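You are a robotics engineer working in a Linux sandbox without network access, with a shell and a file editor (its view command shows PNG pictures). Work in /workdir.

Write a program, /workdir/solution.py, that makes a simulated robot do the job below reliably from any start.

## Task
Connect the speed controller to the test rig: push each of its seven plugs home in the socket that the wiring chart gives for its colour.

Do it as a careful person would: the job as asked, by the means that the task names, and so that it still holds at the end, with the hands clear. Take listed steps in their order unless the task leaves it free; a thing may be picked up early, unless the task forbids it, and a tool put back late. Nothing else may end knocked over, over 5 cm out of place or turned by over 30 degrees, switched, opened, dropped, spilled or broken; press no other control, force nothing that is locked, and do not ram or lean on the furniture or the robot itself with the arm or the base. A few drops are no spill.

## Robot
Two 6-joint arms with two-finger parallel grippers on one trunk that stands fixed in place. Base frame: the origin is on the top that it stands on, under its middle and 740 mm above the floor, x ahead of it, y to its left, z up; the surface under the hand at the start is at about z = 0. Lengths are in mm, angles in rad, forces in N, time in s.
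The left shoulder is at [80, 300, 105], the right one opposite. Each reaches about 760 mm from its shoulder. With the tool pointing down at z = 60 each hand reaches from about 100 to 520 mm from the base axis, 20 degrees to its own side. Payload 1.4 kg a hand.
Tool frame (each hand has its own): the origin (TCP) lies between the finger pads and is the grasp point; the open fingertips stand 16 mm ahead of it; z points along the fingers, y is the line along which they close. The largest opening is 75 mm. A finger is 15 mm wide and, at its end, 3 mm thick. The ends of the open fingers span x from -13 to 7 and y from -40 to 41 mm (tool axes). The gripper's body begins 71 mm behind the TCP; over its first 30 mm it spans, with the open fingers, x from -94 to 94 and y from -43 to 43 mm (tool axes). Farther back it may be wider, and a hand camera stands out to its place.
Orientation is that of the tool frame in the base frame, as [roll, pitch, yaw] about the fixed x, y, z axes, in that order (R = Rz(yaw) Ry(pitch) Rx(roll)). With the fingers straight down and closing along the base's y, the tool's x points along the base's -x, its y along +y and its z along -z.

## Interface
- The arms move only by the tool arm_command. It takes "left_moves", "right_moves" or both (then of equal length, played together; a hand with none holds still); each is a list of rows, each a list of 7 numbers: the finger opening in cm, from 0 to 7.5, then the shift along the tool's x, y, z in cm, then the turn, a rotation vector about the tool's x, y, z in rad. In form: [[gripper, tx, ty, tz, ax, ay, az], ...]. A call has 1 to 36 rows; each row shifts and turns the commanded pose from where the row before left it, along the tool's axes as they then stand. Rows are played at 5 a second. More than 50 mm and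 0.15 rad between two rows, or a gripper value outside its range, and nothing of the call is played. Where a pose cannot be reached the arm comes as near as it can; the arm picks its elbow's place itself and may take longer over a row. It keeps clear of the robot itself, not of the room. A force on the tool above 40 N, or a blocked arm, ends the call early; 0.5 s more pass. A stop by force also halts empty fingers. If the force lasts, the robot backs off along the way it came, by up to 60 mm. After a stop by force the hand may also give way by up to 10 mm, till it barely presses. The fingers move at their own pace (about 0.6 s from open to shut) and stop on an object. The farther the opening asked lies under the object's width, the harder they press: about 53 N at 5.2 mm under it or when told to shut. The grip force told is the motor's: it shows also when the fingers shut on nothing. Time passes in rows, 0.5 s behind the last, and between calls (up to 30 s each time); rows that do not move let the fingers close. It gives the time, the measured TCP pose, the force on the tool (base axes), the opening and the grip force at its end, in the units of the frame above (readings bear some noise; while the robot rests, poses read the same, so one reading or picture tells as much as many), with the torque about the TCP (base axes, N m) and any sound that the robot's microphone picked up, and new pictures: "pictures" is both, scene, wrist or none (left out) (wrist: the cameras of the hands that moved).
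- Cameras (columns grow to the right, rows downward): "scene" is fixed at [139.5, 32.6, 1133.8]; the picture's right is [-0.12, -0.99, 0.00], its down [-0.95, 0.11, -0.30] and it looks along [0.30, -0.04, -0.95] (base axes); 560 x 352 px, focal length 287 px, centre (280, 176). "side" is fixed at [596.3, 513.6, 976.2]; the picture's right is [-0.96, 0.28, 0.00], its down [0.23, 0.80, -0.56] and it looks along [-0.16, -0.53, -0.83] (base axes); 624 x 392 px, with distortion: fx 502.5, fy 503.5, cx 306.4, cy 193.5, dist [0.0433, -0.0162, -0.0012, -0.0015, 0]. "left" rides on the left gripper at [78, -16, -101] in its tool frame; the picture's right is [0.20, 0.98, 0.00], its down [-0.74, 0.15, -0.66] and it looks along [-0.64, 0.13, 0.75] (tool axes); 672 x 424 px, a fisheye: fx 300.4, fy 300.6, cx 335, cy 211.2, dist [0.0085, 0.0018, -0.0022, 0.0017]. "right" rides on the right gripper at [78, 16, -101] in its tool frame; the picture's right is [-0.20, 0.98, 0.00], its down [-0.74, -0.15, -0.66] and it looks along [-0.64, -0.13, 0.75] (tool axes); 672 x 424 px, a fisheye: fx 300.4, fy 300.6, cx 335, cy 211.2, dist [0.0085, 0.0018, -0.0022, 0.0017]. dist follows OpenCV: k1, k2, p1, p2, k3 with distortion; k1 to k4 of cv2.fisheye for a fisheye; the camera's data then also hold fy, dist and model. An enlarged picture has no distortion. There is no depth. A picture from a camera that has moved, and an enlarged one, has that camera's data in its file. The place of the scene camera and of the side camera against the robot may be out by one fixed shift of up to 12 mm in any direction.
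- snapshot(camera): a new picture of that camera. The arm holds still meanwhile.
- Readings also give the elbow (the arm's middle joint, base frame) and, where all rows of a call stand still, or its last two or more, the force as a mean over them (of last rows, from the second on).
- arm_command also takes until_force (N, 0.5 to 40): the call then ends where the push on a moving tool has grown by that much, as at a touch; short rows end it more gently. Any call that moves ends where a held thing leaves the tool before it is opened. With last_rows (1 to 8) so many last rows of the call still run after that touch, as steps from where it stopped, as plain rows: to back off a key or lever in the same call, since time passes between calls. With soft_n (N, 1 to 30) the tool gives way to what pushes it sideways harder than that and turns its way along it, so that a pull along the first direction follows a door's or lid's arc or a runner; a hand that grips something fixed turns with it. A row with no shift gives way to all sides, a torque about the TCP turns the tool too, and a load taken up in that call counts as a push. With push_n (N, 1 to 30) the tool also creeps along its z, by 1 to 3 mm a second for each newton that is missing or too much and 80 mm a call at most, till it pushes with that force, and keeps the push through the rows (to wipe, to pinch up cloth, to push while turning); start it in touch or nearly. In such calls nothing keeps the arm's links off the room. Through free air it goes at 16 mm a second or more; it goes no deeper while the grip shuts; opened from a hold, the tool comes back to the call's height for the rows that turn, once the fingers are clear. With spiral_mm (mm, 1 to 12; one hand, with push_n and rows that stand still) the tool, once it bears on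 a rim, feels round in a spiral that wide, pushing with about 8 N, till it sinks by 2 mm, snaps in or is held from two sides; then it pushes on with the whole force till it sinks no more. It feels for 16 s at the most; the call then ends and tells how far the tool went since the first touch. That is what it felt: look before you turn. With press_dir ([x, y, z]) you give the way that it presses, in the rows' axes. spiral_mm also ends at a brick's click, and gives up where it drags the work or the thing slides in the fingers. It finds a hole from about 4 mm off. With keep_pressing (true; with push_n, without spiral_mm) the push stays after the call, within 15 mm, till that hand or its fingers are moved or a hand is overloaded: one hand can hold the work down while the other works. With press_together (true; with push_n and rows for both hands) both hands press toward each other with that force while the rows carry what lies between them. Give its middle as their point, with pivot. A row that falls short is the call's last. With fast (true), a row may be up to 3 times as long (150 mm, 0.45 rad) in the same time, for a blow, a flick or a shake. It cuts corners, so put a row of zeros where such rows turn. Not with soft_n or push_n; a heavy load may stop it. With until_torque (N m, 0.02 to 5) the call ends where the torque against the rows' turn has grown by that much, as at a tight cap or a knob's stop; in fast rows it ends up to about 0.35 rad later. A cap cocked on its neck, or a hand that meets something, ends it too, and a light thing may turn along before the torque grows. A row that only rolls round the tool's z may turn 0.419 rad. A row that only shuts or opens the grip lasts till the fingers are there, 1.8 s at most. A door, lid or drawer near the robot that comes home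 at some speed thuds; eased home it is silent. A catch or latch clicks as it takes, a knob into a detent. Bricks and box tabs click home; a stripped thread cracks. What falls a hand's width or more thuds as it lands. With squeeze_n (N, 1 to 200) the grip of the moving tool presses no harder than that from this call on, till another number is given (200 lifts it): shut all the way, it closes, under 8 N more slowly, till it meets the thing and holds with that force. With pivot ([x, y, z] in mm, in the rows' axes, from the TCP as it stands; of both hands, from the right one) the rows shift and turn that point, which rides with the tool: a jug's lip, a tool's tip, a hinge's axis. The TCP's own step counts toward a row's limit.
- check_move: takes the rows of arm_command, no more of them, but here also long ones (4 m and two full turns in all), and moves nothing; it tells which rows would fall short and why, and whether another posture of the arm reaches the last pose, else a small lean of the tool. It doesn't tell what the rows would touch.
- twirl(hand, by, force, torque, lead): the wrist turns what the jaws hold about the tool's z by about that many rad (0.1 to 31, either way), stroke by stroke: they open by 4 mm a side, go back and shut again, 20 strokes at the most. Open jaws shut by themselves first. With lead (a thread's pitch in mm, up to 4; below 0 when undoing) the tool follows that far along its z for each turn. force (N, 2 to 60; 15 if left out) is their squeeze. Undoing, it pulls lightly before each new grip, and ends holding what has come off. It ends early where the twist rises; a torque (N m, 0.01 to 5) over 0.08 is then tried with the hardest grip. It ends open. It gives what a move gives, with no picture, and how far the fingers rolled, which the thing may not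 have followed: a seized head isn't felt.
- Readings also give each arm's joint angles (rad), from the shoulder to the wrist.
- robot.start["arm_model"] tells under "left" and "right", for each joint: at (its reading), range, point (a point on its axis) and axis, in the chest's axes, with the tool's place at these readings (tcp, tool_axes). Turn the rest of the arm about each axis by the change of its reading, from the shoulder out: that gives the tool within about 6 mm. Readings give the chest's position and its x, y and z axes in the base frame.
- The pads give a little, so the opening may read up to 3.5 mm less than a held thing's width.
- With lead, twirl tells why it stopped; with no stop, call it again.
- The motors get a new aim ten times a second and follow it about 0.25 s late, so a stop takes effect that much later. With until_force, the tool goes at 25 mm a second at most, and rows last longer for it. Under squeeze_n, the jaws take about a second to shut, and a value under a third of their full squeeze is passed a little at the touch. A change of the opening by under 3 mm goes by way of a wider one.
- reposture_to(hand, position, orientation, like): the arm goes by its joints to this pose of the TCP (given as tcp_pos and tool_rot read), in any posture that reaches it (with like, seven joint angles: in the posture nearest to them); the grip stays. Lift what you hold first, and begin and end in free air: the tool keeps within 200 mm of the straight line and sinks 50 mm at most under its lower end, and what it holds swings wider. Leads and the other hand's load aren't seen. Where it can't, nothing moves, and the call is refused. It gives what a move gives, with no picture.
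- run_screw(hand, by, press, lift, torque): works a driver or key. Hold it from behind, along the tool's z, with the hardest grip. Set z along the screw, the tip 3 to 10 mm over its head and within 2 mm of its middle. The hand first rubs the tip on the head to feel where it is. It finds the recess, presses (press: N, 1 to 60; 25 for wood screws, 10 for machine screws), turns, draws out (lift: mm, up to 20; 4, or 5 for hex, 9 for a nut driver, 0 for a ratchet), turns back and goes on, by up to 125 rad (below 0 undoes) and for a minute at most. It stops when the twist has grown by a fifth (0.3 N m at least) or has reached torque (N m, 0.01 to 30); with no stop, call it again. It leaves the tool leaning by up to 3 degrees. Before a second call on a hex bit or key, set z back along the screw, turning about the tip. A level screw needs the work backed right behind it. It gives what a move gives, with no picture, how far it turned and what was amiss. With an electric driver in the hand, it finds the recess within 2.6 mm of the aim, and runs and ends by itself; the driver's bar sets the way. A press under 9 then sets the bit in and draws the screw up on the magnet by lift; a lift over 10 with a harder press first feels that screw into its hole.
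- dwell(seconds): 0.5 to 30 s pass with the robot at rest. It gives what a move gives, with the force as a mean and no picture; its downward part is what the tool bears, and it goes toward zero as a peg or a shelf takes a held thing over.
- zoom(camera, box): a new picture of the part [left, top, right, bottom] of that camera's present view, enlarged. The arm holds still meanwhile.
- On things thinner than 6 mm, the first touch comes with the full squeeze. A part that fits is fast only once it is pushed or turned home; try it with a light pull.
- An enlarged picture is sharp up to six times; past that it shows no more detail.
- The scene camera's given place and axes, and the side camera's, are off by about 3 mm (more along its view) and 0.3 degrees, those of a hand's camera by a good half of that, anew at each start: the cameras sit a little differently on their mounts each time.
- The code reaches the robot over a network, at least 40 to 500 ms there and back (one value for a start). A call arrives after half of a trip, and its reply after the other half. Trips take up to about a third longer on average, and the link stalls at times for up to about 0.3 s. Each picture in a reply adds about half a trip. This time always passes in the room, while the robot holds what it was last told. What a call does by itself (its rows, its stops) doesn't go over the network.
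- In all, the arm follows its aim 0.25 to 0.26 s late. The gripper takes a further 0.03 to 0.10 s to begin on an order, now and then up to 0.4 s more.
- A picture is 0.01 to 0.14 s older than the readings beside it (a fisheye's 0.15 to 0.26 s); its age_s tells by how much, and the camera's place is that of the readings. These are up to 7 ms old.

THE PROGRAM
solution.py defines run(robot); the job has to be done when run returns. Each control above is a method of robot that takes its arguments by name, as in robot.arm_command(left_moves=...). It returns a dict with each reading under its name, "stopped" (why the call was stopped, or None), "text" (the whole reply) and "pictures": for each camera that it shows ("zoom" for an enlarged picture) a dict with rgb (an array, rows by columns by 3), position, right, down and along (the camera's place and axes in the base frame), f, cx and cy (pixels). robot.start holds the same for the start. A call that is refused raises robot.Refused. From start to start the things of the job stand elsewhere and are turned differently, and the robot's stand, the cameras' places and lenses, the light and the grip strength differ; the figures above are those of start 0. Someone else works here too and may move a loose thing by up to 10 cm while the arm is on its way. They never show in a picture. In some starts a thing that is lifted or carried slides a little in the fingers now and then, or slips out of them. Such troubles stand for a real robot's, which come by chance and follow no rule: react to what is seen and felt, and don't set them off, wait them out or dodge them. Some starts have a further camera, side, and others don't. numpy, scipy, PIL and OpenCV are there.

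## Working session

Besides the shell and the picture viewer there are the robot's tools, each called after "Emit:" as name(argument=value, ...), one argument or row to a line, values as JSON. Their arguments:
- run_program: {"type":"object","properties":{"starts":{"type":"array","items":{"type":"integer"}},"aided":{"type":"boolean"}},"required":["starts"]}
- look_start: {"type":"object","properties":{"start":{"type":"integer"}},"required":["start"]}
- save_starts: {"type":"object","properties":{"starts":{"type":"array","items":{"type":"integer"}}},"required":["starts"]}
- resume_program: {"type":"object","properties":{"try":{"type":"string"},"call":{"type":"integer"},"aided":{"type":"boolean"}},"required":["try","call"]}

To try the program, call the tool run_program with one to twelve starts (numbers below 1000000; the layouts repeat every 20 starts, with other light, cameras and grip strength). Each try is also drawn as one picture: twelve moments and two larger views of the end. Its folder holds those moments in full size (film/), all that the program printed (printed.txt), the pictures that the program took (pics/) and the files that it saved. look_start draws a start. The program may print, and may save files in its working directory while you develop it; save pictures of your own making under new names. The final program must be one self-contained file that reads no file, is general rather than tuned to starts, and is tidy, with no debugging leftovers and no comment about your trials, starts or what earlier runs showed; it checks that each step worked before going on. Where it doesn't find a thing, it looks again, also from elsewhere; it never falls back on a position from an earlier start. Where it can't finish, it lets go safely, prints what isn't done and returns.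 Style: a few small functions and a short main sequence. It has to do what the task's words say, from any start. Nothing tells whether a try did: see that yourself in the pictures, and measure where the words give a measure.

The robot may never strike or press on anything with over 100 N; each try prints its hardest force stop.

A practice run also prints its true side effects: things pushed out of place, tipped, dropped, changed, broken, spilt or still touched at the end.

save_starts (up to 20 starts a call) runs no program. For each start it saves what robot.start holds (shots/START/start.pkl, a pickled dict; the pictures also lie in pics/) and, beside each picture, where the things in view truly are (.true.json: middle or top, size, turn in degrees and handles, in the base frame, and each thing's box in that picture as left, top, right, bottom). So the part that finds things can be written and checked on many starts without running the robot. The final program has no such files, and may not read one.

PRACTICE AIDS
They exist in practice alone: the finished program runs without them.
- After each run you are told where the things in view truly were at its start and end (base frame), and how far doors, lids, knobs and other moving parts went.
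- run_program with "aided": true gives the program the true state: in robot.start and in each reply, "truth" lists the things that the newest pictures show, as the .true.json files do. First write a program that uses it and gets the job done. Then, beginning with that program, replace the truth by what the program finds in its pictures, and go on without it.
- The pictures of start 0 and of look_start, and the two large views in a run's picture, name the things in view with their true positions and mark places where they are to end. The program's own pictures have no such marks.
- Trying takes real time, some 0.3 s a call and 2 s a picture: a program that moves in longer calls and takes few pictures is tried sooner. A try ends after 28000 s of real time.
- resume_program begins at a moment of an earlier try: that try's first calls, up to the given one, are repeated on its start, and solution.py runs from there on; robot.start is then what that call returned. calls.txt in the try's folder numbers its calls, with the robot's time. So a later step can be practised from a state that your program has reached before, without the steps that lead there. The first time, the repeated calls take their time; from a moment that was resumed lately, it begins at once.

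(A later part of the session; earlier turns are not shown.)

```bash
cd /workdir && cat build.sh && wc -l src/* && ./build.sh dev && wc -l solution.py
```

```text
#!/bin/sh
# build.sh dev|drop|final
cd /workdir
case "$1" in
final) cat src/[a-y]_*.py | grep -v '# dev$' > solution.py;;
stick) cat src/[a-y]_*.py src/z_dev.py src/zz_stick.txt > solution.py;;
drop) cat src/[a-y]_*.py src/z_dev.py src/zz_drop.txt > solution.py;;
*) cat src/[a-y]_*.py src/z_dev.py > solution.py;;
esac
python -m pyflakes solution.py 2>/dev/null || python -m py_compile solution.py
  111 src/a_head.py
  259 src/b_vision.py
  149 src/c_plugs.py
   65 src/c_read.py
   48 src/collect.py
  207 src/d_arm.py
  160 src/e_plan.py
  363 src/f_steps.py
   47 src/z_dev.py
   20 src/zz_drop.txt
   10 src/zz_stick.txt
 1439 total
1361 solution.py
```

```bash
cd /workdir && cat src/a_head.py src/b_vision.py
```

```text
"""Plug the speed controller's seven leads into the test rig, as the wiring chart says.

Everything is measured with the hand cameras.  Lengths are mm, forces N, poses 4x4 matrices.
Bench frame: origin on the bench under the middle socket, x into the rig, y left, z up.
Plug frame: origin in the middle of the body, x toward the nose, y across its wide side.
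"""
import contextlib
import functools
import itertools
import re

import cv2
import numpy as np
from scipy.spatial.transform import Rotation

# The rig: a row of framed sockets in its front face, and a label on top over each.
SOCKET_Y = 75.0 * np.arange(-3, 4)
SOCKET_Z = 38.0
FRAME_HALF, HOLE_HALF = (13.6, 11.15), (7.6, 4.6)
RIG_TOP, RIG_FOOT, RIG_HALF, RIG_DEPTH = 70.0, 1.3, 270.0, 45.0
LABEL_HALF, LABEL_X = 34.15, (4.9, 31.9)
CHART_GUESS = (250, 0, 330)  # on the wall behind the rig
CONTROLLER, CONTROLLER_HALF = (-225.0, 0.0, 17.0), (42.0, 55.0, 17.0)  # bolted down; the leads start here
SIDE_WALL = -500.0

# A plug: body and nose as rounded boxes (middle, half sizes, edge radius).
BODY = (np.zeros(3), np.array([13.0, 10.5, 8.0]), 1.5)
NOSE = (np.array([18.0, 0.0, 0.0]), np.array([7.0, 7.25, 4.4]), 1.5)
RELIEF = (np.array([-17.0, 0.0, 0.0]), np.array([4.0, 3.5, 3.5]), 0.0)
RESTS = ((0.0, 8.0, 1.0), (0.26, 10.8, 0.85))  # dip, height, likelihood: flat, or its tail propped by the lead
BODY_FRONT, NOSE_TIP, SLEEVE_RADIUS = 13.0, 25.0, 4.5
HUES = {"red": 1.0, "orange": 20.0, "yellow": 46.0, "green": 133.0, "blue": 223.0, "purple": 269.0}
SATURATIONS = {"red": 0.76, "orange": 0.8, "yellow": 0.84, "green": 0.56, "blue": 0.68, "purple": 0.56}
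COLOURS = (*HUES, "white")

# The hand, in the tool frame.  A finger's y counts outward from its pad.
FINGER = np.array([[7, 0, 16], [7, 2, 16], [-5, 0, 16], [-5, 2, 16], [7, 7, -17], [-27, 0, -7],
                   [-27, 6, -7], [7, 15, -35], [7, 23, -52], [7, 23, -68], [7, 0, -68],
                   [-49, 0, -30], [-49, 13, -30], [-90, 0, -50], [-90, 23, -52]], float)
FINGER_END = np.array([[x, y, 0] for x in (0, -12) for y in (-1, 1)]  # from the tip's corner
                      + [[x, y, -9] for x in (0, -20) for y in (-1, 2.2)], float)
PALM = np.array(list(itertools.product((-94, 12), (-43, 43), (-101, -61))), float)
JOINT_STIFFNESS = np.array([80.0, 80.0, 80.0, 10.0, 10.0, 10.0])  # N m / rad
LEAN_LIMIT = -0.7  # rad; an upper arm that leans back farther swings its elbow into the side wall
ARM_REACH = 535.0  # farther from its shoulder, the arm is too stretched to push straight
ARM_ROOM = 230.0  # nearer to it, the hand's camera comes close to the arm's base
JOINT_SLACK = np.array([3.0, 4.0, 3.0, 4.0, 4.0, 4.0]) * 1e-3  # rad that friction holds back

# Handling.
TAIL = 19.0  # the sleeve and the stiff first stretch of the lead
HOVER, CARRY_Z, TRAVEL_Z = 45.0, 62.0, 125.0
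GAP_HELD = (18.5, 22.0)
HOME_GAP = 1.6  # a plug that stands out farther is not home
LEAD_ROOM = 40.0
MOST_STEPS = 30
SNAG_FORCE, PULL_FORCE, PUSH_FORCES = 10.0, 4.0, (15.0, 18.0, 21.0)


class Setback(Exception):
    """A step did not work out."""


# ---------------------------------------------------------------- poses

def pose(shift=(0, 0, 0), turn=(0, 0, 0)):
    out = np.eye(4)
    out[:3, :3] = Rotation.from_rotvec(np.array(turn, float)).as_matrix()
    out[:3, 3] = shift
    return out


def twist(matrix):
    """The shift and the rotation vector of a pose, as six numbers."""
    return np.r_[matrix[:3, 3], Rotation.from_matrix(matrix[:3, :3]).as_rotvec()]


def inv(matrix):
    return np.linalg.inv(matrix)


def adjoint(matrix):
    """Turns a small motion given in a frame into the same motion given in that frame's parent."""
    turn = matrix[:3, :3]
    return np.block([[turn, np.cross(matrix[:3, 3], turn.T).T], [np.zeros((3, 3)), turn]])


def apply(matrix, points):
    return np.asarray(points, float) @ matrix[:3, :3].T + matrix[:3, 3]


def unit(vectors):
    return vectors / (np.linalg.norm(vectors, axis=-1, keepdims=True) + 1e-12)


def level(position, yaw=0.0):
    """A level frame at a position, turned by yaw degrees."""
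    return pose(position, (0, 0, np.radians(yaw)))


def hand_pose(position, yaw, tilt, roll=0.0):
    """The tool pointing down, then tilted forward by tilt degrees toward the heading yaw."""
    return (level(position, yaw) @ pose(turn=(np.radians(roll), 0, 0))
            @ pose(turn=(0, np.pi - np.radians(tilt), 0)))


def heading(matrix):
    return np.degrees(np.arctan2(matrix[1, 0], matrix[0, 0]))


UP = np.array([0.0, 0.0, 1.0])
GRIP = hand_pose((-11, 0, 11.5), 0, 30)  # the tool in the plug frame

# ---------------------------------------------------------------- pictures and model fitting

def hand_parts(gap):
    """Point sets whose convex hulls cover the two fingers and the palm."""
    finger = FINGER + [0, gap / 2, 0]
    return [finger, finger * [1, -1, 1], PALM]


def paint(canvas, pixels, value):
    """Fill the convex hull of some points of a picture."""
    cv2.fillConvexPoly(canvas, cv2.convexHull((8 * pixels).astype(np.int32)), value, shift=3)


def white_balanced(rgb):
    """The picture without the colour cast that its light, nearly grey parts show."""
    pixels = rgb[::4, ::4].reshape(-1, 3) + 1
    grey = pixels.mean(1, keepdims=True)
    plain = (np.abs(pixels / grey - 1).max(1) < 0.2) & (grey[:, 0] >= np.median(grey))
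    return rgb / np.median((pixels / grey)[plain], axis=0) if plain.any() else rgb


class View:
    """An enlarged picture of a hand camera.  Its methods take poses in the camera's frame."""

    def __init__(self, picture, camera, mount, gap):
        self.camera = camera
        self.plugs = []  # dev
        self.rgb = white_balanced(cv2.GaussianBlur(np.asarray(picture["rgb"], np.float32), (0, 0), 0.7))
        self.grey = self.rgb.mean(axis=2)
        self.f = picture["f"]
        self.centre = np.array([picture["cx"], picture["cy"]]) - 0.5
        self.size = np.array(self.grey.shape[::-1])
        self.hand = np.zeros(self.grey.shape, np.float32)
        for part in hand_parts(gap):
            paint(self.hand, self.pixels(apply(inv(mount), part)), 1.0)
        margin = 2 * int(self.f / 70) + 1
        self.hand = cv2.dilate(self.hand, np.ones((margin, margin)))

    def pixels(self, points):
        return self.centre + self.f * points[..., :2] / np.maximum(points[..., 2:], 5.0)

    def ray(self, pixel):
        return unit(np.r_[(np.asarray(pixel) - self.centre) / self.f, 1.0])

    def shows(self, points, border=3):
        """Which points lie inside the picture."""
        at = self.pixels(points)
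        return (points[:, 2] > 20) & (at > border).all(1) & (at < self.size - border).all(1)

    def sample(self, field, pixels, outside=0.0):
        pixels = pixels.astype(np.float32)
        return cv2.remap(field, pixels[..., 0], pixels[..., 1], cv2.INTER_LINEAR,
                         borderValue=(outside,) * 3)

    def flatten(self, field, plane, width, height, scale):
        """A square-on picture of a patch round a plane's origin: its x right, its y down."""
        x, y = np.meshgrid(np.arange(-width / 2, width / 2, 1 / scale),
                           np.arange(-height / 2, height / 2, 1 / scale))
        return self.sample(field, self.pixels(apply(plane, np.dstack([x, y, 0 * x]))))

    def at_height(self, seen, height):
        """The pose slid along the line of sight to this height over the bench."""
        sight = seen[:3, 3]
        return pose(sight * (height - self.camera[2, 3]) / (self.camera[2, :3] @ sight) - sight) @ seen

    def bench_grey(self):
        """How light the bench in front of the rig is."""
        bench = self.flatten(self.grey * (1 - self.hand), inv(self.camera) @ pose((-110, 0, 0)), 190, 800, 0.2)
        return np.percentile(bench[bench > 0] if bench.any() else self.grey, 60)


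def match(view, field, guesses, patches, slack, px_per_mm=1.5):
    """Slide each guess across the picture by up to slack; return the best contrast and its pose.

    patches(pose) gives (corners, weight) in the thing's frame, in the order in which they cover
    each other: where the field should be high or low.
    """
    best = (-np.inf, guesses[0])
    distance = guesses[0][2, 3]
    scale = min(1.0, px_per_mm * distance / view.f)
    pad = int(slack * view.f / distance * scale) + 1
    small = cv2.resize(field, None, fx=scale, fy=scale, interpolation=cv2.INTER_AREA)
    padded = cv2.copyMakeBorder(small, pad, pad, pad, pad, cv2.BORDER_REPLICATE)
    for guess in guesses:
        points, weights = zip(*patches(guess))
        placed = apply(guess, points)
        at = (view.pixels(placed) + 0.5) * scale - 0.5
        low = np.maximum(at.min((0, 1)), 0).astype(int)
        high = np.minimum(at.max((0, 1)) + 1, small.shape[::-1]).astype(int)
        template = np.zeros(np.maximum(high - low, 1)[::-1], np.float32)
        for corners, depths, weight in zip(at - low, placed[..., 2], weights):
            if depths.min() > 5:
                paint(template, corners, weight)
        lit, unlit = np.maximum(template, 0), np.maximum(-template, 0)
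        if (high - low).min() < 4 or not lit.any() or not unlit.any():
            continue
        window = padded[low[1]:high[1] + 2 * pad, low[0]:high[0] + 2 * pad]
        scores = cv2.matchTemplate(window, lit / lit.sum() - unlit / unlit.sum(), cv2.TM_CCORR)
        _, score, _, place = cv2.minMaxLoc(scores)
        if score > best[0]:
            shift = (np.array(place) - pad) / scale * distance / view.f
            best = (score, pose((*shift, 0)) @ guess)
    return best


def find_edges(view, field, at, normals, reach, contrast):
    """Along each normal, how far off the field falls most steeply, and whether it clearly does.

    In a field of colours the first clear change counts, whichever way it goes.
    """
    steps = np.arange(-np.ceil(reach) - 2, np.ceil(reach) + 2.1, 0.5)
    profile = view.sample(field, at[:, None] + steps[:, None] * normals[:, None])
    fall, steps = profile[:, :-4] - profile[:, 4:], steps[2:-2]
    if fall.ndim == 3:
        fall = np.linalg.norm(fall, axis=2)
        first = (fall > np.maximum(contrast, 0.25 * fall.max(1, keepdims=True))).argmax(1)
        fall *= steps < steps[first, None] + 6
    fall = np.maximum(fall, 0)
    peak = (fall * np.exp(-0.5 * (steps / (1.5 * reach)) ** 2)).argmax(1)
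    top = fall[np.arange(len(at)), peak]
    crest = np.maximum(fall - 0.6 * top[:, None], 0) * (np.abs(steps - steps[peak, None]) <= 2.5)
    return (crest * steps).sum(1) / (crest.sum(1) + 1e-9), top > contrast


def fit_edges(view, field, guess, outline, hidden, spread, reaches, contrast, blur_px=0.0):
    """Refine a pose until the thing's outline lies on falling edges of the field.

    outline(pose) gives points with their tangents and outward directions, spread the guess's
    uncertainty in the thing's frame, reaches the search widths in mm, coarse to fine.
    Returns the pose, the share of the outline that was found, and the information matrix.
    """
    found, share, prior = guess, 0.0, np.diag(1 / np.square(spread))
    information = np.zeros((6, 6))
    for reach in reaches:
        local, tangents, outward = outline(found)
        points, turn = apply(found, local), found[:3, :3]
        keep = view.shows(points) & (view.sample(hidden, view.pixels(points)[None])[0] == 0)
        if keep.sum() < 12:
            return guess, 0.0, information
        local, points, tangents, outward = local[keep], points[keep], tangents[keep], outward[keep]
        at = view.pixels(points)
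        normals = unit((view.pixels(points + 0.1 * tangents @ turn.T) - at)[:, ::-1] * [1, -1])
        outside = view.pixels(points + 0.1 * outward @ turn.T) - at
        normals *= np.sign((outside * normals).sum(1, keepdims=True))
        reach_px = max(2.0, reach * view.f / np.median(points[:, 2]))
        offsets, clear = find_edges(view, field, at, normals, reach_px, contrast)
        depth = points[:, 2:]
        by_shift = view.f / depth * np.c_[normals, -(normals * points[:, :2] / depth).sum(1)] @ turn
        jacobian = np.c_[by_shift, np.cross(local, by_shift)]
        drift, step = twist(inv(guess) @ found), np.zeros(6)
        for width in reach_px * np.array([1.0, 0.5, 0.3, 0.2, 0.2]):
            weights = clear / (1 + ((offsets - jacobian @ step) / width) ** 2) ** 2
            weights /= (0.6 + width) ** 2 * 2
            information = jacobian.T @ (weights[:, None] * jacobian)
            step = np.linalg.solve(information + prior, jacobian.T @ (weights * offsets) - prior @ drift)
        share = np.mean(clear & (np.abs(offsets - jacobian @ step) < 0.4 * reach_px + blur_px))
        found = found @ pose(step[:3], step[3:])
    return found, share, information


# ---------------------------------------------------------------- the rig

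def rectangle(middle, first, second):
    """Corners, in order, of a rectangle with the given half sides."""
    return np.array(middle, float) + np.array([[-1, -1], [1, -1], [1, 1], [-1, 1]]) @ [first, second]


def rig_model(taken):
    """The rig's light and dark patches and its light-to-dark edges, without taken sockets."""
    patches, edges = [], []

    def border(corners, sign, count):
        for start, end in zip(corners, np.roll(corners, -1, 0)):
            outward = sign * unit((start + end) / 2 - corners.mean(0))
            edges.extend((start + t * (end - start), unit(end - start), outward)
                         for t in np.linspace(0.15, 0.85, count))

    for index, y in enumerate(SOCKET_Y):
        label = rectangle((np.mean(LABEL_X), y, RIG_TOP), (np.ptp(LABEL_X) / 2, 0, 0), (0, LABEL_HALF, 0))
        patches += [(rectangle((0, y, 30), (0, 37.5, 0), (0, 0, 24)), -0.25), (label, 0.3)]
        border(label, 1, 8)
        edges += [((0, y + dy, RIG_FOOT), (0, 1, 0), (0, 0, 1)) for dy in np.linspace(-33, 33, 10)]
        if index not in taken:
            for (wide, high), sign in ((FRAME_HALF, 1), (HOLE_HALF, -1)):
                corners = rectangle((0, y, SOCKET_Z), (0, wide, 0), (0, 0, high))
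                patches.append((corners, 1.0 * sign))
                border(corners, sign, 8 if sign > 0 else 4)
    return patches, np.array(edges, float).transpose(1, 0, 2)


def fit_rig(view, guess, taken=(), slack=25.0, hidden=None):
    """The bench frame as a camera sees it, the share of the rig found, and the information."""
    patches, (points, tangents, outward) = rig_model(taken)
    hidden = view.hand if hidden is None else np.maximum(view.hand, hidden)
    sockets = apply(guess, [(0, y, SOCKET_Z) for y in SOCKET_Y])
    middle = view.ray(view.size / 2)
    pivot = pose((0, SOCKET_Y[np.argmax(unit(sockets) @ middle)], SOCKET_Z))
    points = points - pivot[:3, 3]
    found = guess @ pivot
    if slack:
        dark, light = np.percentile(view.grey[hidden == 0], (10, 99))
        field = np.clip(2.5 * (view.grey - dark) / (light - dark) - 1, -1, 1) * (1 - hidden)
        guesses = [found @ pose(found[2, :3] * dz, found[2, :3] * np.radians(turn))
                   for dz in (0, -10, 10) for turn in (0, -2, 2, -4, 4)]
        patches = [(corners - pivot[:3, 3], weight) for corners, weight in patches]
        found = match(view, field.astype(np.float32), guesses, lambda _: patches, slack, 0.8)[1]

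    spread = (10, 10, 10, 0.05, 0.05, 0.05) if slack else (4, 4, 4, 0.012, 0.012, 0.012)
    found, share, information = fit_edges(view, view.grey, found, lambda _: (points, tangents, outward),
                                          hidden, spread, (5, 4, 3, 2, 1.2, 0.8, 0.8), 10.0)
    carry = adjoint(inv(pivot))
    return found @ inv(pivot), share, carry.T @ information @ carry


def socket_rings(view):
    """Rays to all light rings with a dark hole of a socket's proportions."""
    rays = []
    for limit in np.linspace(0.35, 0.7, 4) * np.percentile(view.grey, 99):
        contours, tree = cv2.findContours((view.grey > limit).astype(np.uint8), cv2.RETR_CCOMP,
                                          cv2.CHAIN_APPROX_NONE)
        for contour, (_, _, child, parent) in zip(contours, tree[0] if contours else ()):
            area = cv2.contourArea(contour)
            if parent >= 0 or child < 0 or area < 60 or tree[0][child][0] >= 0:
                continue
            solid = area > 0.88 * cv2.contourArea(cv2.convexHull(contour))
            ray = view.ray(contour[:, 0].mean(0))
            if (solid and 0.1 < cv2.contourArea(contours[child]) / area < 0.5
                    and all(np.linalg.norm(ray - other) > 0.01 for other in rays)):
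                rays.append(ray)
    return np.array(rays).reshape(-1, 3)


def search_rig(view, up):
    """Fit the rig with no guess but the way up.

    What lies outside the picture counts as not found: a part of the row also fits one socket off.
    """
    rays, tried, fits = socket_rings(view), [], [(None, 0.0, None)]
    for half, pair, middle in itertools.product((3, 2), itertools.combinations(rays, 2), rays):
        ranges = np.linalg.lstsq(np.transpose(pair), middle, rcond=None)[0]
        if ranges.min() < 0.2:
            continue
        ends = ranges[:, None] * pair
        ends *= np.ptp(SOCKET_Y[:2 * half + 1]) / np.linalg.norm(ends[1] - ends[0])
        left = unit(ends[1] - ends[0])
        left *= np.sign(np.cross(left, up) @ middle)
        ahead = unit(np.cross(left, up))
        row = np.vstack([np.c_[ahead, left, np.cross(ahead, left), ends.mean(0)], (0, 0, 0, 1)])
        for y in SOCKET_Y[half:-half]:
            guess = row @ pose((0, -y, -SOCKET_Z))
            sockets = unit(apply(guess, [(0, y, SOCKET_Z) for y in SOCKET_Y]))
            hits = (np.linalg.norm(sockets[:, None] - rays, axis=2).min(1) < 0.01).sum()
            if hits >= 4 and all(np.linalg.norm(guess[:3, 3] - old) > 30 for old in tried):
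                tried.append(guess[:3, 3])
                seen, share, information = fit_rig(view, guess)
                fits.append((seen, share * view.shows(apply(seen, rig_model(())[1][0])).mean(), information))
    return max(fits, key=lambda fit: fit[1])
```

```bash
cd /workdir && cat src/c_plugs.py src/c_read.py src/d_arm.py
```

```text
# ---------------------------------------------------------------- the plugs

def box_corners(middle, half):
    return np.array(middle, float) + np.array(list(itertools.product((-1, 1), repeat=3))) * half


def colour_fields(view, colour):
    """How much each pixel looks like a plug of this colour (0 to 1), and a field for its edges."""
    hue, saturation, value = cv2.split(cv2.cvtColor(view.rgb, cv2.COLOR_RGB2HSV))
    vivid = saturation * value / (value + 20)
    if colour == "white":
        light = view.grey / view.bench_grey()
        return np.clip((light - 0.9) / 0.45, 0, 1.3) * np.clip((0.35 - vivid) / 0.15, 0, 1), light
    away = {name: 180 - np.abs(180 - np.abs(hue - own)) for name, own in HUES.items()}
    other = np.minimum.reduce([np.full_like(hue, 40)] + [away[name] for name in HUES if name != colour])
    own = np.clip((other - away[colour]) / 8 + 0.5, 0, 1)
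    likeness = own * np.clip(2 * vivid / SATURATIONS[colour] - 0.7, 0, 1)
    return likeness, vivid * np.minimum(3 * own * np.clip((vivid - 0.15) / 0.35, 0, 1), 1)


def plug_patches(colour, tail_weight=1.0):
    """Where a plug shows its colour and where not.  Only its top tells a white one from the bench."""
    halo = [(box_corners(middle, half + 3.5), -1.0) for middle, half, _ in (BODY, NOSE)]
    tail = [(box_corners((-17, 0, 0), (3, 2.3, 2.3)), -3 * tail_weight),
            (box_corners((-26, 0, 0), (3, 1.3, 1.3)), 2 * tail_weight)]
    nose, body = ([(box_corners(middle, half - 0.5), float(colour != "white")),
                   (box_corners(middle + UP * (half - 0.5), (half - 0.5) * (1 - UP)), 1.0)]
                  for middle, half, _ in (NOSE, BODY))
    from_behind, from_ahead = halo + nose + body + tail, halo + tail[::-1] + nose + body
    return lambda seen: from_behind if inv(seen)[0, 3] < -BODY_FRONT else from_ahead


def plug_outline(seen, colour):
    """Points, tangents and outward directions round a plug, or round the top of a white one."""
    eye, rows = inv(seen)[:3, 3], []
    for (middle, half, radius), axis in itertools.product((BODY, NOSE), range(3)):
        along, reach = np.eye(3)[axis], half[axis] - radius - 0.5
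        for first, second in itertools.product((-1, 1), repeat=2):
            side = first * np.roll(along, 1) + second * np.roll(along, 2)
            edge = middle + side * (half - radius)
            faces_seen, on_top = ((eye - edge) * side > 0).sum(), colour == "white" and side[2] > 0
            if faces_seen == 1 and (colour != "white" or on_top or side[0] < 0):
                bulge = unit(np.cross(along, eye - edge))
                outward = bulge = bulge * np.sign(bulge @ side)
            elif faces_seen == 2 and on_top:
                bulge, outward = unit(side - 0.5 * UP), unit(side - 2 * UP)
            else:
                continue
            rows += [(edge + radius * bulge + t * along, along, outward, bulge)
                     for t in np.linspace(-reach, reach, int(1.5 * reach) + 1)]
    points, tangents, outward, bulge = np.array(rows).transpose(1, 0, 2)
    sight, clear = points + 0.9 * bulge - eye, np.ones(len(points), bool)
    for middle, half, _ in (BODY, NOSE, RELIEF):
        near, far = np.sort([(middle - half - eye) / sight, (middle + half - eye) / sight], axis=0)
        clear &= (near.max(1) > far.min(1)) | (near.max(1) > 1) & (colour == "white")
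    return points[clear], tangents[clear], outward[clear]


def fit_plug(view, colour, fields, guesses, height, spread):
    """Fit a plug at this height near the best of the guesses: its pose in the camera's frame, and a score."""
    patches, likeness = plug_patches(colour), fields[0] * (1 - view.hand)
    guess = view.at_height(match(view, likeness, guesses, patches, 12)[1], height)
    spine = np.outer([1, -1], np.arange(14, 23))[..., None] * (1, 0, 0) + 3 * UP
    nose, tail = view.sample(view.rgb.max(axis=2) + 255 * view.hand, view.pixels(apply(guess, spine)), 255).min(1)
    if nose < 0.6 * tail:  # the black sleeve belongs at the tail
        reversed_guesses = [other for other in guesses if other[:3, 0] @ guess[:3, 0] < -0.7]
        guess = view.at_height(match(view, likeness, reversed_guesses, patches, 12)[1], height)
    found, share, _ = fit_edges(view, fields[1], guess, lambda at: plug_outline(at, colour),
                                view.hand, spread, (3, 2.5, 2, 1.5, 1, 0.7, 0.7), 0.06, 0.7)
    return found, share * match(view, likeness, [found], plug_patches(colour, 0), 0)[0]


def plug_on_bench(view, colour, least):
    """Where a picture shows this plug lying, in the bench frame, or None if no fit has the least score."""
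    fields, seen = colour_fields(view, colour), inv(view.camera)
    above = view.flatten(fields[0] * (1 - view.hand), seen @ pose((-200, 0, 12)), 400, 1120, 0.5)
    blobs = cv2.blur(above, (9, 9)) - cv2.blur(cv2.morphologyEx(above, cv2.MORPH_OPEN, np.ones((18, 18))), (9, 9))
    paint(blobs, (box_corners(CONTROLLER, CONTROLLER_HALF)[:, :2] + (400, 560)) / 2, 0.0)
    best = (least, None)
    for _ in range(5):
        _, strength, _, peak = cv2.minMaxLoc(blobs)
        cv2.circle(blobs, peak, 12, 0, -1)
        for dip, height, likelihood in RESTS:
            if strength < 0.25 or best[0] > 0.7:
                break
            spot = (2 * peak[0] - 400, 2 * peak[1] - 560, height)
            guesses = [seen @ level(spot, yaw) @ pose(turn=(0, dip, 0)) for yaw in range(0, 360, 12)]
            spread = (4, 4, 1, 0.02 + dip / 4, 0.02 + dip / 4, 0.17)
            found, score = fit_plug(view, colour, fields, guesses, height, spread)
            if score * likelihood > best[0] and view.shows(apply(found, box_corners((6, 0, 0), (19, 10, 8)))).all():
                best = (score * likelihood, view.camera @ found)
    view.score = round(best[0], 2)  # dev
    if best[1] is not None: view.plugs.append((colour, seen @ best[1], False))  # dev
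    return best[1]


def rear_outline(seen, front):
    """A plug's edges that fingers don't hide, up to x = front, and the rim of its black sleeve."""
    points, tangents, outward = plug_outline(seen, None)
    free = (np.abs(tangents[:, 1]) > 0.5) | (points[:, 0] < 0) & (tangents[:, 2] > 0.5) & (points[:, 2] < 1)
    free &= points[:, 0] < front
    rim = np.array([(0, np.sin(a), np.cos(a)) for a in np.linspace(-1.3, 1.3, 14)])
    return (np.vstack([points[free], SLEEVE_RADIUS * rim - (BODY_FRONT, 0, 0)]),
            np.vstack([tangents[free], np.cross(rim, (1, 0, 0))]), np.vstack([outward[free], rim]))


def plug_from_behind(view, guess, constrain, spread, front):
    """Fit a plug of any colour by its rear face and sleeve: its pose in the camera's frame, or None."""
    circle = np.array([(0, np.sin(a), np.cos(a)) for a in np.arange(8) * np.pi / 4])
    patches = [(box_corners((-BODY_FRONT, 0, 0), (0, 9.5, 7)), 1.0),
               ((SLEEVE_RADIUS - 0.3) * circle - (BODY_FRONT, 0, 0), -1.0),
               (box_corners((-27, 0, -1), (6, 4, 3.5)), 0.0)]
    light = np.log(view.rgb + 25)
    contrast, rough = match(view, light.max(axis=2), [guess], lambda _: patches, 8, 4)
    smooth = cv2.GaussianBlur(light, (0, 0), 0.14 * view.f / guess[2, 3])
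    found, share, _ = fit_edges(view, smooth, constrain(rough, smooth), lambda seen: rear_outline(seen, front),
                                0 * view.hand, spread, (2, 1.5, 1.5, 1, 0.8, 0.8), 0.03)
    view.score = '%.2f/%.2f' % (contrast, share); view.plugs.append(('', found, True))  # dev
    return found if contrast > 0.2 and share > 0.5 else None


def tipped(view, field, seen):
    """The pose tipped about the rear face, so that the top face ends where it is seen to end."""
    hinge, rim = pose((-BODY_FRONT, 0, 0)), np.linspace((12, -5, 8), (12, 5, 8), 9)
    poses = [seen @ hinge @ pose(turn=(0, pitch, 0)) @ inv(hinge) for pitch in np.arange(0.25, -0.4, -0.01)]
    profile = view.sample(field, np.array([view.pixels(apply(at, rim)) for at in poses]))
    change = np.median(np.linalg.norm(profile[2:] - profile[:-2], axis=2), axis=1)
    return poses[(change > 0.16).argmax() + 2] if change.max() > 0.16 else seen


def plug_in_hand(view, mount, guess):
    """A held plug's pose in the tool frame, or None.  Its lead's pull may have tipped it."""
    def between_fingers(seen, field):
        return tipped(view, field, inv(mount) @ pose((0, -(mount @ seen)[1, 3], 0)) @ mount @ seen)

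    found = plug_from_behind(view, inv(mount) @ guess, between_fingers, (2, 0.7, 2, 0.02, 0.1, 0.01), NOSE_TIP + 1)
    return None if found is None else mount @ found


def plug_in_socket(view, seat):
    """The pose of a plug that is in this socket, home or not, or None."""
    for out in (0, 8):
        found = plug_from_behind(view, inv(view.camera) @ pose((-out, 0, 0)) @ seat,
                                 lambda seen, _: view.at_height(seen, SOCKET_Z), (4, 2, 0.3, 0.01, 0.01, 0.06), 0)
        if found is not None and abs((view.camera @ found)[1, 3] - seat[1, 3]) < 6:
            return view.camera @ found
    return None


# ---------------------------------------------------------------- the wiring chart

def reading_plane(middle, down):
    """A frame on a surface that is read from the robot's side: x to the right, y down the page."""
    return np.vstack([np.c_[(0, -1, 0), down, np.cross((0, -1, 0), down), middle], (0, 0, 0, 1)])


def label_word(view, y):
    """The word on the label over a socket, cut out as a picture of its ink, or None."""
    plane = inv(view.camera) @ reading_plane((np.mean(LABEL_X), y, RIG_TOP), (-1, 0, 0))
    flat = view.flatten(view.grey, plane, 2 * LABEL_HALF - 3, np.ptp(LABEL_X) - 6, 4)
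    ink = np.clip(1 - flat / (np.percentile(flat, 90) + 1), 0, 1)
    marks = ink > 0.6 * ink.max()
    rows, columns = np.flatnonzero(marks.sum(1) > 8), np.flatnonzero(marks.sum(0) > 3)
    if not (len(rows) and len(columns)):
        return None
    return ink[rows[0]:rows[-1] + 1, columns[0]:columns[-1] + 1]


def chart_rows(view):
    """For each coloured swatch on the wall behind the rig, the line of ink to its right."""
    above = functools.partial(view.flatten, plane=inv(view.camera) @ reading_plane(CHART_GUESS, (0, 0, -1)),
                              width=900, height=640, scale=0.8)
    patches = []
    for colour in HUES:
        solid = cv2.erode((above(colour_fields(view, colour)[0]) > 0.6).astype(np.uint8), np.ones((7, 7)))
        _, _, stats, middles = cv2.connectedComponentsWithStats(solid)
        patches += [(colour, *middle) for stat, middle in zip(stats[1:], middles[1:]) if 70 < stat[4] < 1400]
    columns = [{colour: (x, y) for colour, x, y in patches if abs(x - edge) < 10} for _, edge, _ in patches]
    swatches = max(columns, key=len, default={})
    if len(swatches) < len(HUES):
        return {}
    pitch = np.median(np.diff(sorted(y for _, y in swatches.values())))
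    grey = above(view.grey)
    ink = 1 - grey / (cv2.morphologyEx(grey, cv2.MORPH_CLOSE, np.ones((11, 11))) + 1)
    return {colour: cv2.getRectSubPix(ink, (int(12 * pitch), int(1.2 * pitch)), (x + 7 * pitch, y))
            for colour, (x, y) in swatches.items()}


def word_score(line, word):
    """How well the word, at any likely size, matches somewhere along the line."""
    scores = []
    for height in np.geomspace(0.3, 0.62, 25) * len(line):
        small = cv2.resize(word, None, fx=height / len(word), fy=height / len(word), interpolation=cv2.INTER_AREA)
        small = cv2.GaussianBlur(np.pad(small, ((2, 2), (4, 4))), (0, 0), 1.0)
        scores.append(cv2.matchTemplate(cv2.GaussianBlur(line, (0, 0), 0.7), small, cv2.TM_CCOEFF_NORMED).max())
    return max(scores)


def match_words(lines, words):
    """Each colour's socket number, or None unless every line clearly names its own label.

    White has no swatch that stands out from the paper; it gets the label that is left.
    """
    if not lines or any(word is None for word in words):
        return None
    scores = np.array([[word_score(line, word) for word in words] for line in lines.values()])
    best, ranked = scores.argmax(1), np.sort(scores)
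    note('chart', list(lines), best, (100 * ranked[:, -2:].T).round().tolist())  # dev
    left = set(range(len(words))) - set(best)
    if len(left) > 1 or ranked[:, -1].min() < 0.7 or (ranked[:, -1] - ranked[:, -2]).min() < 0.05:
        return None
    return {**dict(zip(lines, map(int, best))), "white": left.pop()}


# ---------------------------------------------------------------- an arm and its camera

def camera_pose(picture):
    axes = np.transpose([picture["right"], picture["down"], picture["along"]])
    return pose(picture["position"], Rotation.from_matrix(axes).as_rotvec())


class Arm:
    """One arm, steered in the bench frame.

    Its readings are off by some degrees, so each sight of the rig feeds a Kalman filter that
    holds the joint offsets, the bench's place and a rest error that fades as the arm moves on.
    """

    SPREAD = np.r_[[0.02] * 3, [0.06] * 3, 60, 60, 2, 0.003, 0.003, 0.05, [0.7] * 3, [0.004] * 3]

    def __init__(self, robot, side):
        self.robot, self.side, self.sign = robot, side, 1 if side == "left" else -1
        model, chest = robot.start["arm_model"][side], np.array(robot.start["chest position"])
        self.turning = np.ptp(model["range"], axis=1) > 0
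        self.zero, self.limits, points, axes = (np.array(model[key], float)[self.turning]
                                                for key in ("at", "range", "point", "axis"))
        self.axes = list(zip(points + chest, unit(axes)))
        self.tip = pose(model["tcp"] + chest, Rotation.from_matrix(model["tool_axes"]).inv().as_rotvec())
        self.read(robot.start)
        self.command, self.opening = self.joints, 75.0
        self.latched = self.popped = False  # what the plugs' catches were heard to do
        self.lens = robot.start["pictures"][side]
        self.mount = inv(self.forward(self.joints)[0]) @ camera_pose(self.lens)
        self.bench, self.errors, self.doubt = np.eye(4), np.zeros(18), np.diag(self.SPREAD ** 2)

    def forward(self, joints):
        """The tool's pose in the base frame at these joint angles, and the Jacobian."""
        chain, lines = np.eye(4), []
        for (point, axis), angle in zip(self.axes, joints - self.zero):
            lines.append((apply(chain, point), chain[:3, :3] @ axis))
            link = pose(point, axis * angle)
            link[:3, 3] -= link[:3, :3] @ point
            chain = chain @ link
        chain, (points, axes) = chain @ self.tip, np.transpose(lines, (1, 0, 2))
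        return chain, np.c_[np.cross(axes, chain[:3, 3] - points), axes].T

    def inverse(self, goal, joints, offsets=0.0, margin=0.04):
        """The joint angles nearest to a base-frame pose, and by how far they miss it."""
        weights, best, stride = np.array([1, 1, 1, 200, 200, 200.0]), (joints, np.inf), 0.3
        for _ in range(40):
            tool, jacobian = self.forward(joints + offsets)
            error = weights * np.r_[goal[:3, 3] - tool[:3, 3], twist(goal @ inv(tool))[3:]]
            miss, slope = np.linalg.norm(error), weights[:, None] * jacobian
            best, stride = ((joints, miss), stride) if miss < best[1] else (best, stride / 2)
            if miss < 0.01 or stride < 1e-3:
                break
            step = np.linalg.solve(slope.T @ slope + (1 + 5 * miss) * np.eye(6), slope.T @ error)
            step *= min(1.0, stride / np.abs(step).max())
            joints = np.clip(joints + step, self.limits[:, 0] + margin, self.limits[:, 1] - margin)
        return best

    def tool(self, errors=None):
        """Where the tool truly is, in the bench frame."""
        errors = self.errors if errors is None else errors
        return (inv(self.bench @ pose(errors[6:9], errors[9:12]))
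                @ self.forward(self.joints + errors[:6])[0] @ pose(errors[12:15], errors[15:]))

    def bench_now(self):
        """The bench frame in the base frame, with all that has been learnt."""
        return self.bench @ pose(self.errors[6:9], self.errors[9:12])

    def solve(self, goal, near):
        """The joint readings that truly put the tool at a bench-frame pose, and the miss."""
        rest = pose(self.errors[12:15], self.errors[15:])
        return self.inverse(self.bench_now() @ goal @ inv(rest), near, self.errors[:6])

    def stretch(self, points):
        """How far out from the shoulder these points of the bench frame lie."""
        return np.linalg.norm((apply(self.bench_now(), points) - self.axes[0][0])[..., :2], axis=-1)

    def reaches(self, goal, margin=0.1):
        """Whether the arm gets to this pose with so many rad left at every joint."""
        joints, miss = self.solve(goal, self.zero * (1, 1, 1, 0.5, 1, 1))
        return (miss < 1 and self.stretch(goal[:3, 3]) < ARM_REACH and joints[1] > LEAN_LIMIT
                and np.abs(self.limits - joints[:, None]).min() > margin)

    def learn(self, bench_seen, information):
        """Take in where the camera sees the bench."""
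        def misfit(errors):
            return twist(inv(bench_seen) @ inv(self.tool(errors) @ self.mount))

        errors, prior = self.errors, inv(self.doubt)
        for _ in range(3):
            now = misfit(errors)
            slope = np.transpose([(misfit(errors + 1e-4 * e) - now) / 1e-4 for e in np.eye(18)])
            self.doubt = inv(prior + slope.T @ information @ slope)
            errors = errors - self.doubt @ (slope.T @ information @ now + prior @ (errors - self.errors))
        self.errors = errors

    def read(self, reply):
        tool = pose(reply[f"{self.side}_tcp_pos"],
                    Rotation.from_euler("xyz", reply[f"{self.side}_tool_rot"]).as_rotvec())
        self.joints = self.inverse(tool, np.array(reply[f"{self.side}_joint angles"])[self.turning], margin=-1)[0]
        self.gap, self.force = reply[f"{self.side}_finger_gap"], np.array(reply[f"{self.side}_ft_force"])

    def play(self, targets, **options):
        """Command these joint angles, in one row each if that is allowed; return what stopped the arm."""
        before, stopped, path = self.joints, None, []
        for start, end in zip((self.command, *targets), targets):
            change = twist(inv(self.forward(start)[0]) @ self.forward(end)[0])
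            steps = int(max(np.linalg.norm(change[:3]) / 40, np.linalg.norm(change[3:]) / 0.13)) + 1
            path += list(np.linspace(start, end, steps + 1)[1:])
        while len(path) and not stopped:
            poses = [self.forward(joints)[0] for joints in (self.command, *path[:36])]
            rows = [[self.opening / 10, *map(float, twist(inv(a) @ b) / [10, 10, 10, 1, 1, 1])]
                    for a, b in zip(poses, poses[1:])]
            reply = self.robot.arm_command(**{f"{self.side}_moves": rows}, **options)
            self.read(reply)
            stopped = reply["stopped"]
            for sound in re.findall("snap|pop", " ".join(re.findall("heard:.*", reply["text"]))):
                self.latched, self.popped = sound == "snap", self.popped or sound == "pop"
            self.command, path = self.joints if stopped else path[:36][-1], path[36:]
        kept = np.r_[np.ones(12), np.full(6, np.exp(-np.abs(self.joints - before).max() / 0.4))]
        self.errors = kept * self.errors
        self.doubt = np.outer(kept, kept) * self.doubt + np.diag((1 - kept ** 2) * self.SPREAD ** 2)
        return stopped

    def go(self, *goals, speed=30.0, **options):
        """Move through free air on straight lines, by speed mm a row, allowing for friction."""
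        path, start = [self.joints], self.tool()
        for goal in goals:
            change = twist(inv(start) @ goal)
            steps = int(max(np.linalg.norm(change[:3]) / speed, np.linalg.norm(change[3:]) / 0.11)) + 1
            for share in np.arange(1, steps + 1) / steps:
                path.append(self.solve(start @ pose(share * change[:3], share * change[3:]), path[-1])[0])
            start = goal
        ahead = path[-1] - path[max(0, len(path) - 3)]
        lead = np.where(np.abs(ahead) > 6e-4, 0.5 * JOINT_SLACK * np.sign(ahead), self.command - self.joints)
        stopped = self.play([joints + lead for joints in path[1:] + path[-1:]], **options)
        self.command = self.joints + np.clip(self.command - self.joints, -1.3 * JOINT_SLACK, 1.3 * JOINT_SLACK)
        if stopped:
            raise Setback(f"the {self.side} arm was stopped: {stopped}")

    def settle(self, goal, tolerance, point=(0, 0, 0), tries=4):
        """Correct the pose until a point that rides with the tool is where the goal puts it."""
        for _ in range(tries):
            if (np.linalg.norm(apply(self.tool(), point) - apply(goal, point)) < tolerance
                    and np.linalg.norm(twist(inv(goal) @ self.tool())[3:]) < 0.02):
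                return
            self.go(goal)

    def press(self, goal, point, *forces):
        """Bear along the bench's x with each force in turn, at a point that rides with the tool.

        The joints are soft, so each is commanded beyond the goal by as much as its load bends it.
        """
        joints = self.solve(goal, self.joints)[0]
        tool, jacobian = self.forward(joints + self.errors[:6])
        way, lever = tool[:3, :3] @ goal[0, :3], tool[:3, :3] @ point
        bend = jacobian.T @ np.r_[way, np.cross(lever, way)] / 1000 / JOINT_STIFFNESS
        path = [self.command]
        for force in forces:
            change = joints + force * bend - path[-1]
            steps = int(np.abs(change).max() / 0.07) + 1
            path += list(path[-1] + np.outer(np.arange(1, steps + 1) / steps, change))
        self.play(path[1:])

    def set_fingers(self, opening):
        self.opening = opening
        self.play([self.command] * 2)

    def holds_plug(self):
        return self.opening == 0 and GAP_HELD[0] < self.gap < GAP_HELD[1]

    def look(self, points):
        """An enlarged picture that covers these points of the bench frame."""
        rays = unit(apply(inv(self.tool() @ self.mount), points))
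        at = self.lens["f"] * np.minimum(np.arccos(rays[:, 2:]), 0.85) * unit(rays[:, :2])
        at = np.clip(at + (self.lens["cx"], self.lens["cy"]), 12, np.subtract(self.lens["rgb"].shape[1::-1], 12))
        box = [int(edge) for edge in (*(at.min(0) - 10), *(at.max(0) + 10))]
        picture = self.robot.zoom(camera=self.side, box=box)["pictures"]["zoom"]
        return View(picture, self.tool() @ self.mount, self.mount, self.gap)

    def sight_rig(self, view, taken, slacks=(12, 0), hidden=None):
        """Correct the arm's and the view's pose by the rig in it; tell whether it was found."""
        for slack in slacks:
            seen, share, information = fit_rig(view, inv(view.camera), taken, slack, hidden)
            change = inv(self.tool()) @ inv(seen) @ inv(self.mount)
            note('    rig [%d] %.2f' % (view.n, share), tw(change))  # dev
            if share > (0.7 if np.linalg.norm(change[:3, 3]) < 10 else 0.9):
                self.learn(seen, information)
                view.camera = self.tool() @ self.mount
                return True
        return False

    def find_camera(self):
        """Where the camera sits on the hand, told by where it sees the open fingertips."""
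        tips = np.array([(7, sign * (self.gap / 2 + 1), 16) for sign in (1, -1)])
        view = self.look(apply(self.tool(), np.vstack([tips + (0, 12, 10), tips - (0, 12, 10)])))
        dark = -np.log(view.rgb.max(axis=2) + 20)
        halo = FINGER_END + 2 * np.sign(FINGER_END - (-3, 0, -1)) * (1, 1, 0) + (0, 0, 2) * (FINGER_END[:, 2:] == 0)
        across = []
        for tip, flip in zip(tips, ((1, 1, 1), (1, -1, 1))):
            patches = [(halo * flip, -1.0), (FINGER_END * flip, 1.0)]
            found = match(view, dark, [inv(self.mount) @ pose(tip)], lambda _: patches, 7, 6)[1]
            ray = self.mount[:3, :3] @ unit(found[:3, 3])
            across.append(np.eye(3) - np.outer(ray, ray))
            view.tips = getattr(view, 'tips', []) + [(found, FINGER_END*flip, 0)]  # dev
        return np.linalg.solve(sum(across), sum(a @ tip for a, tip in zip(across, tips)))
```

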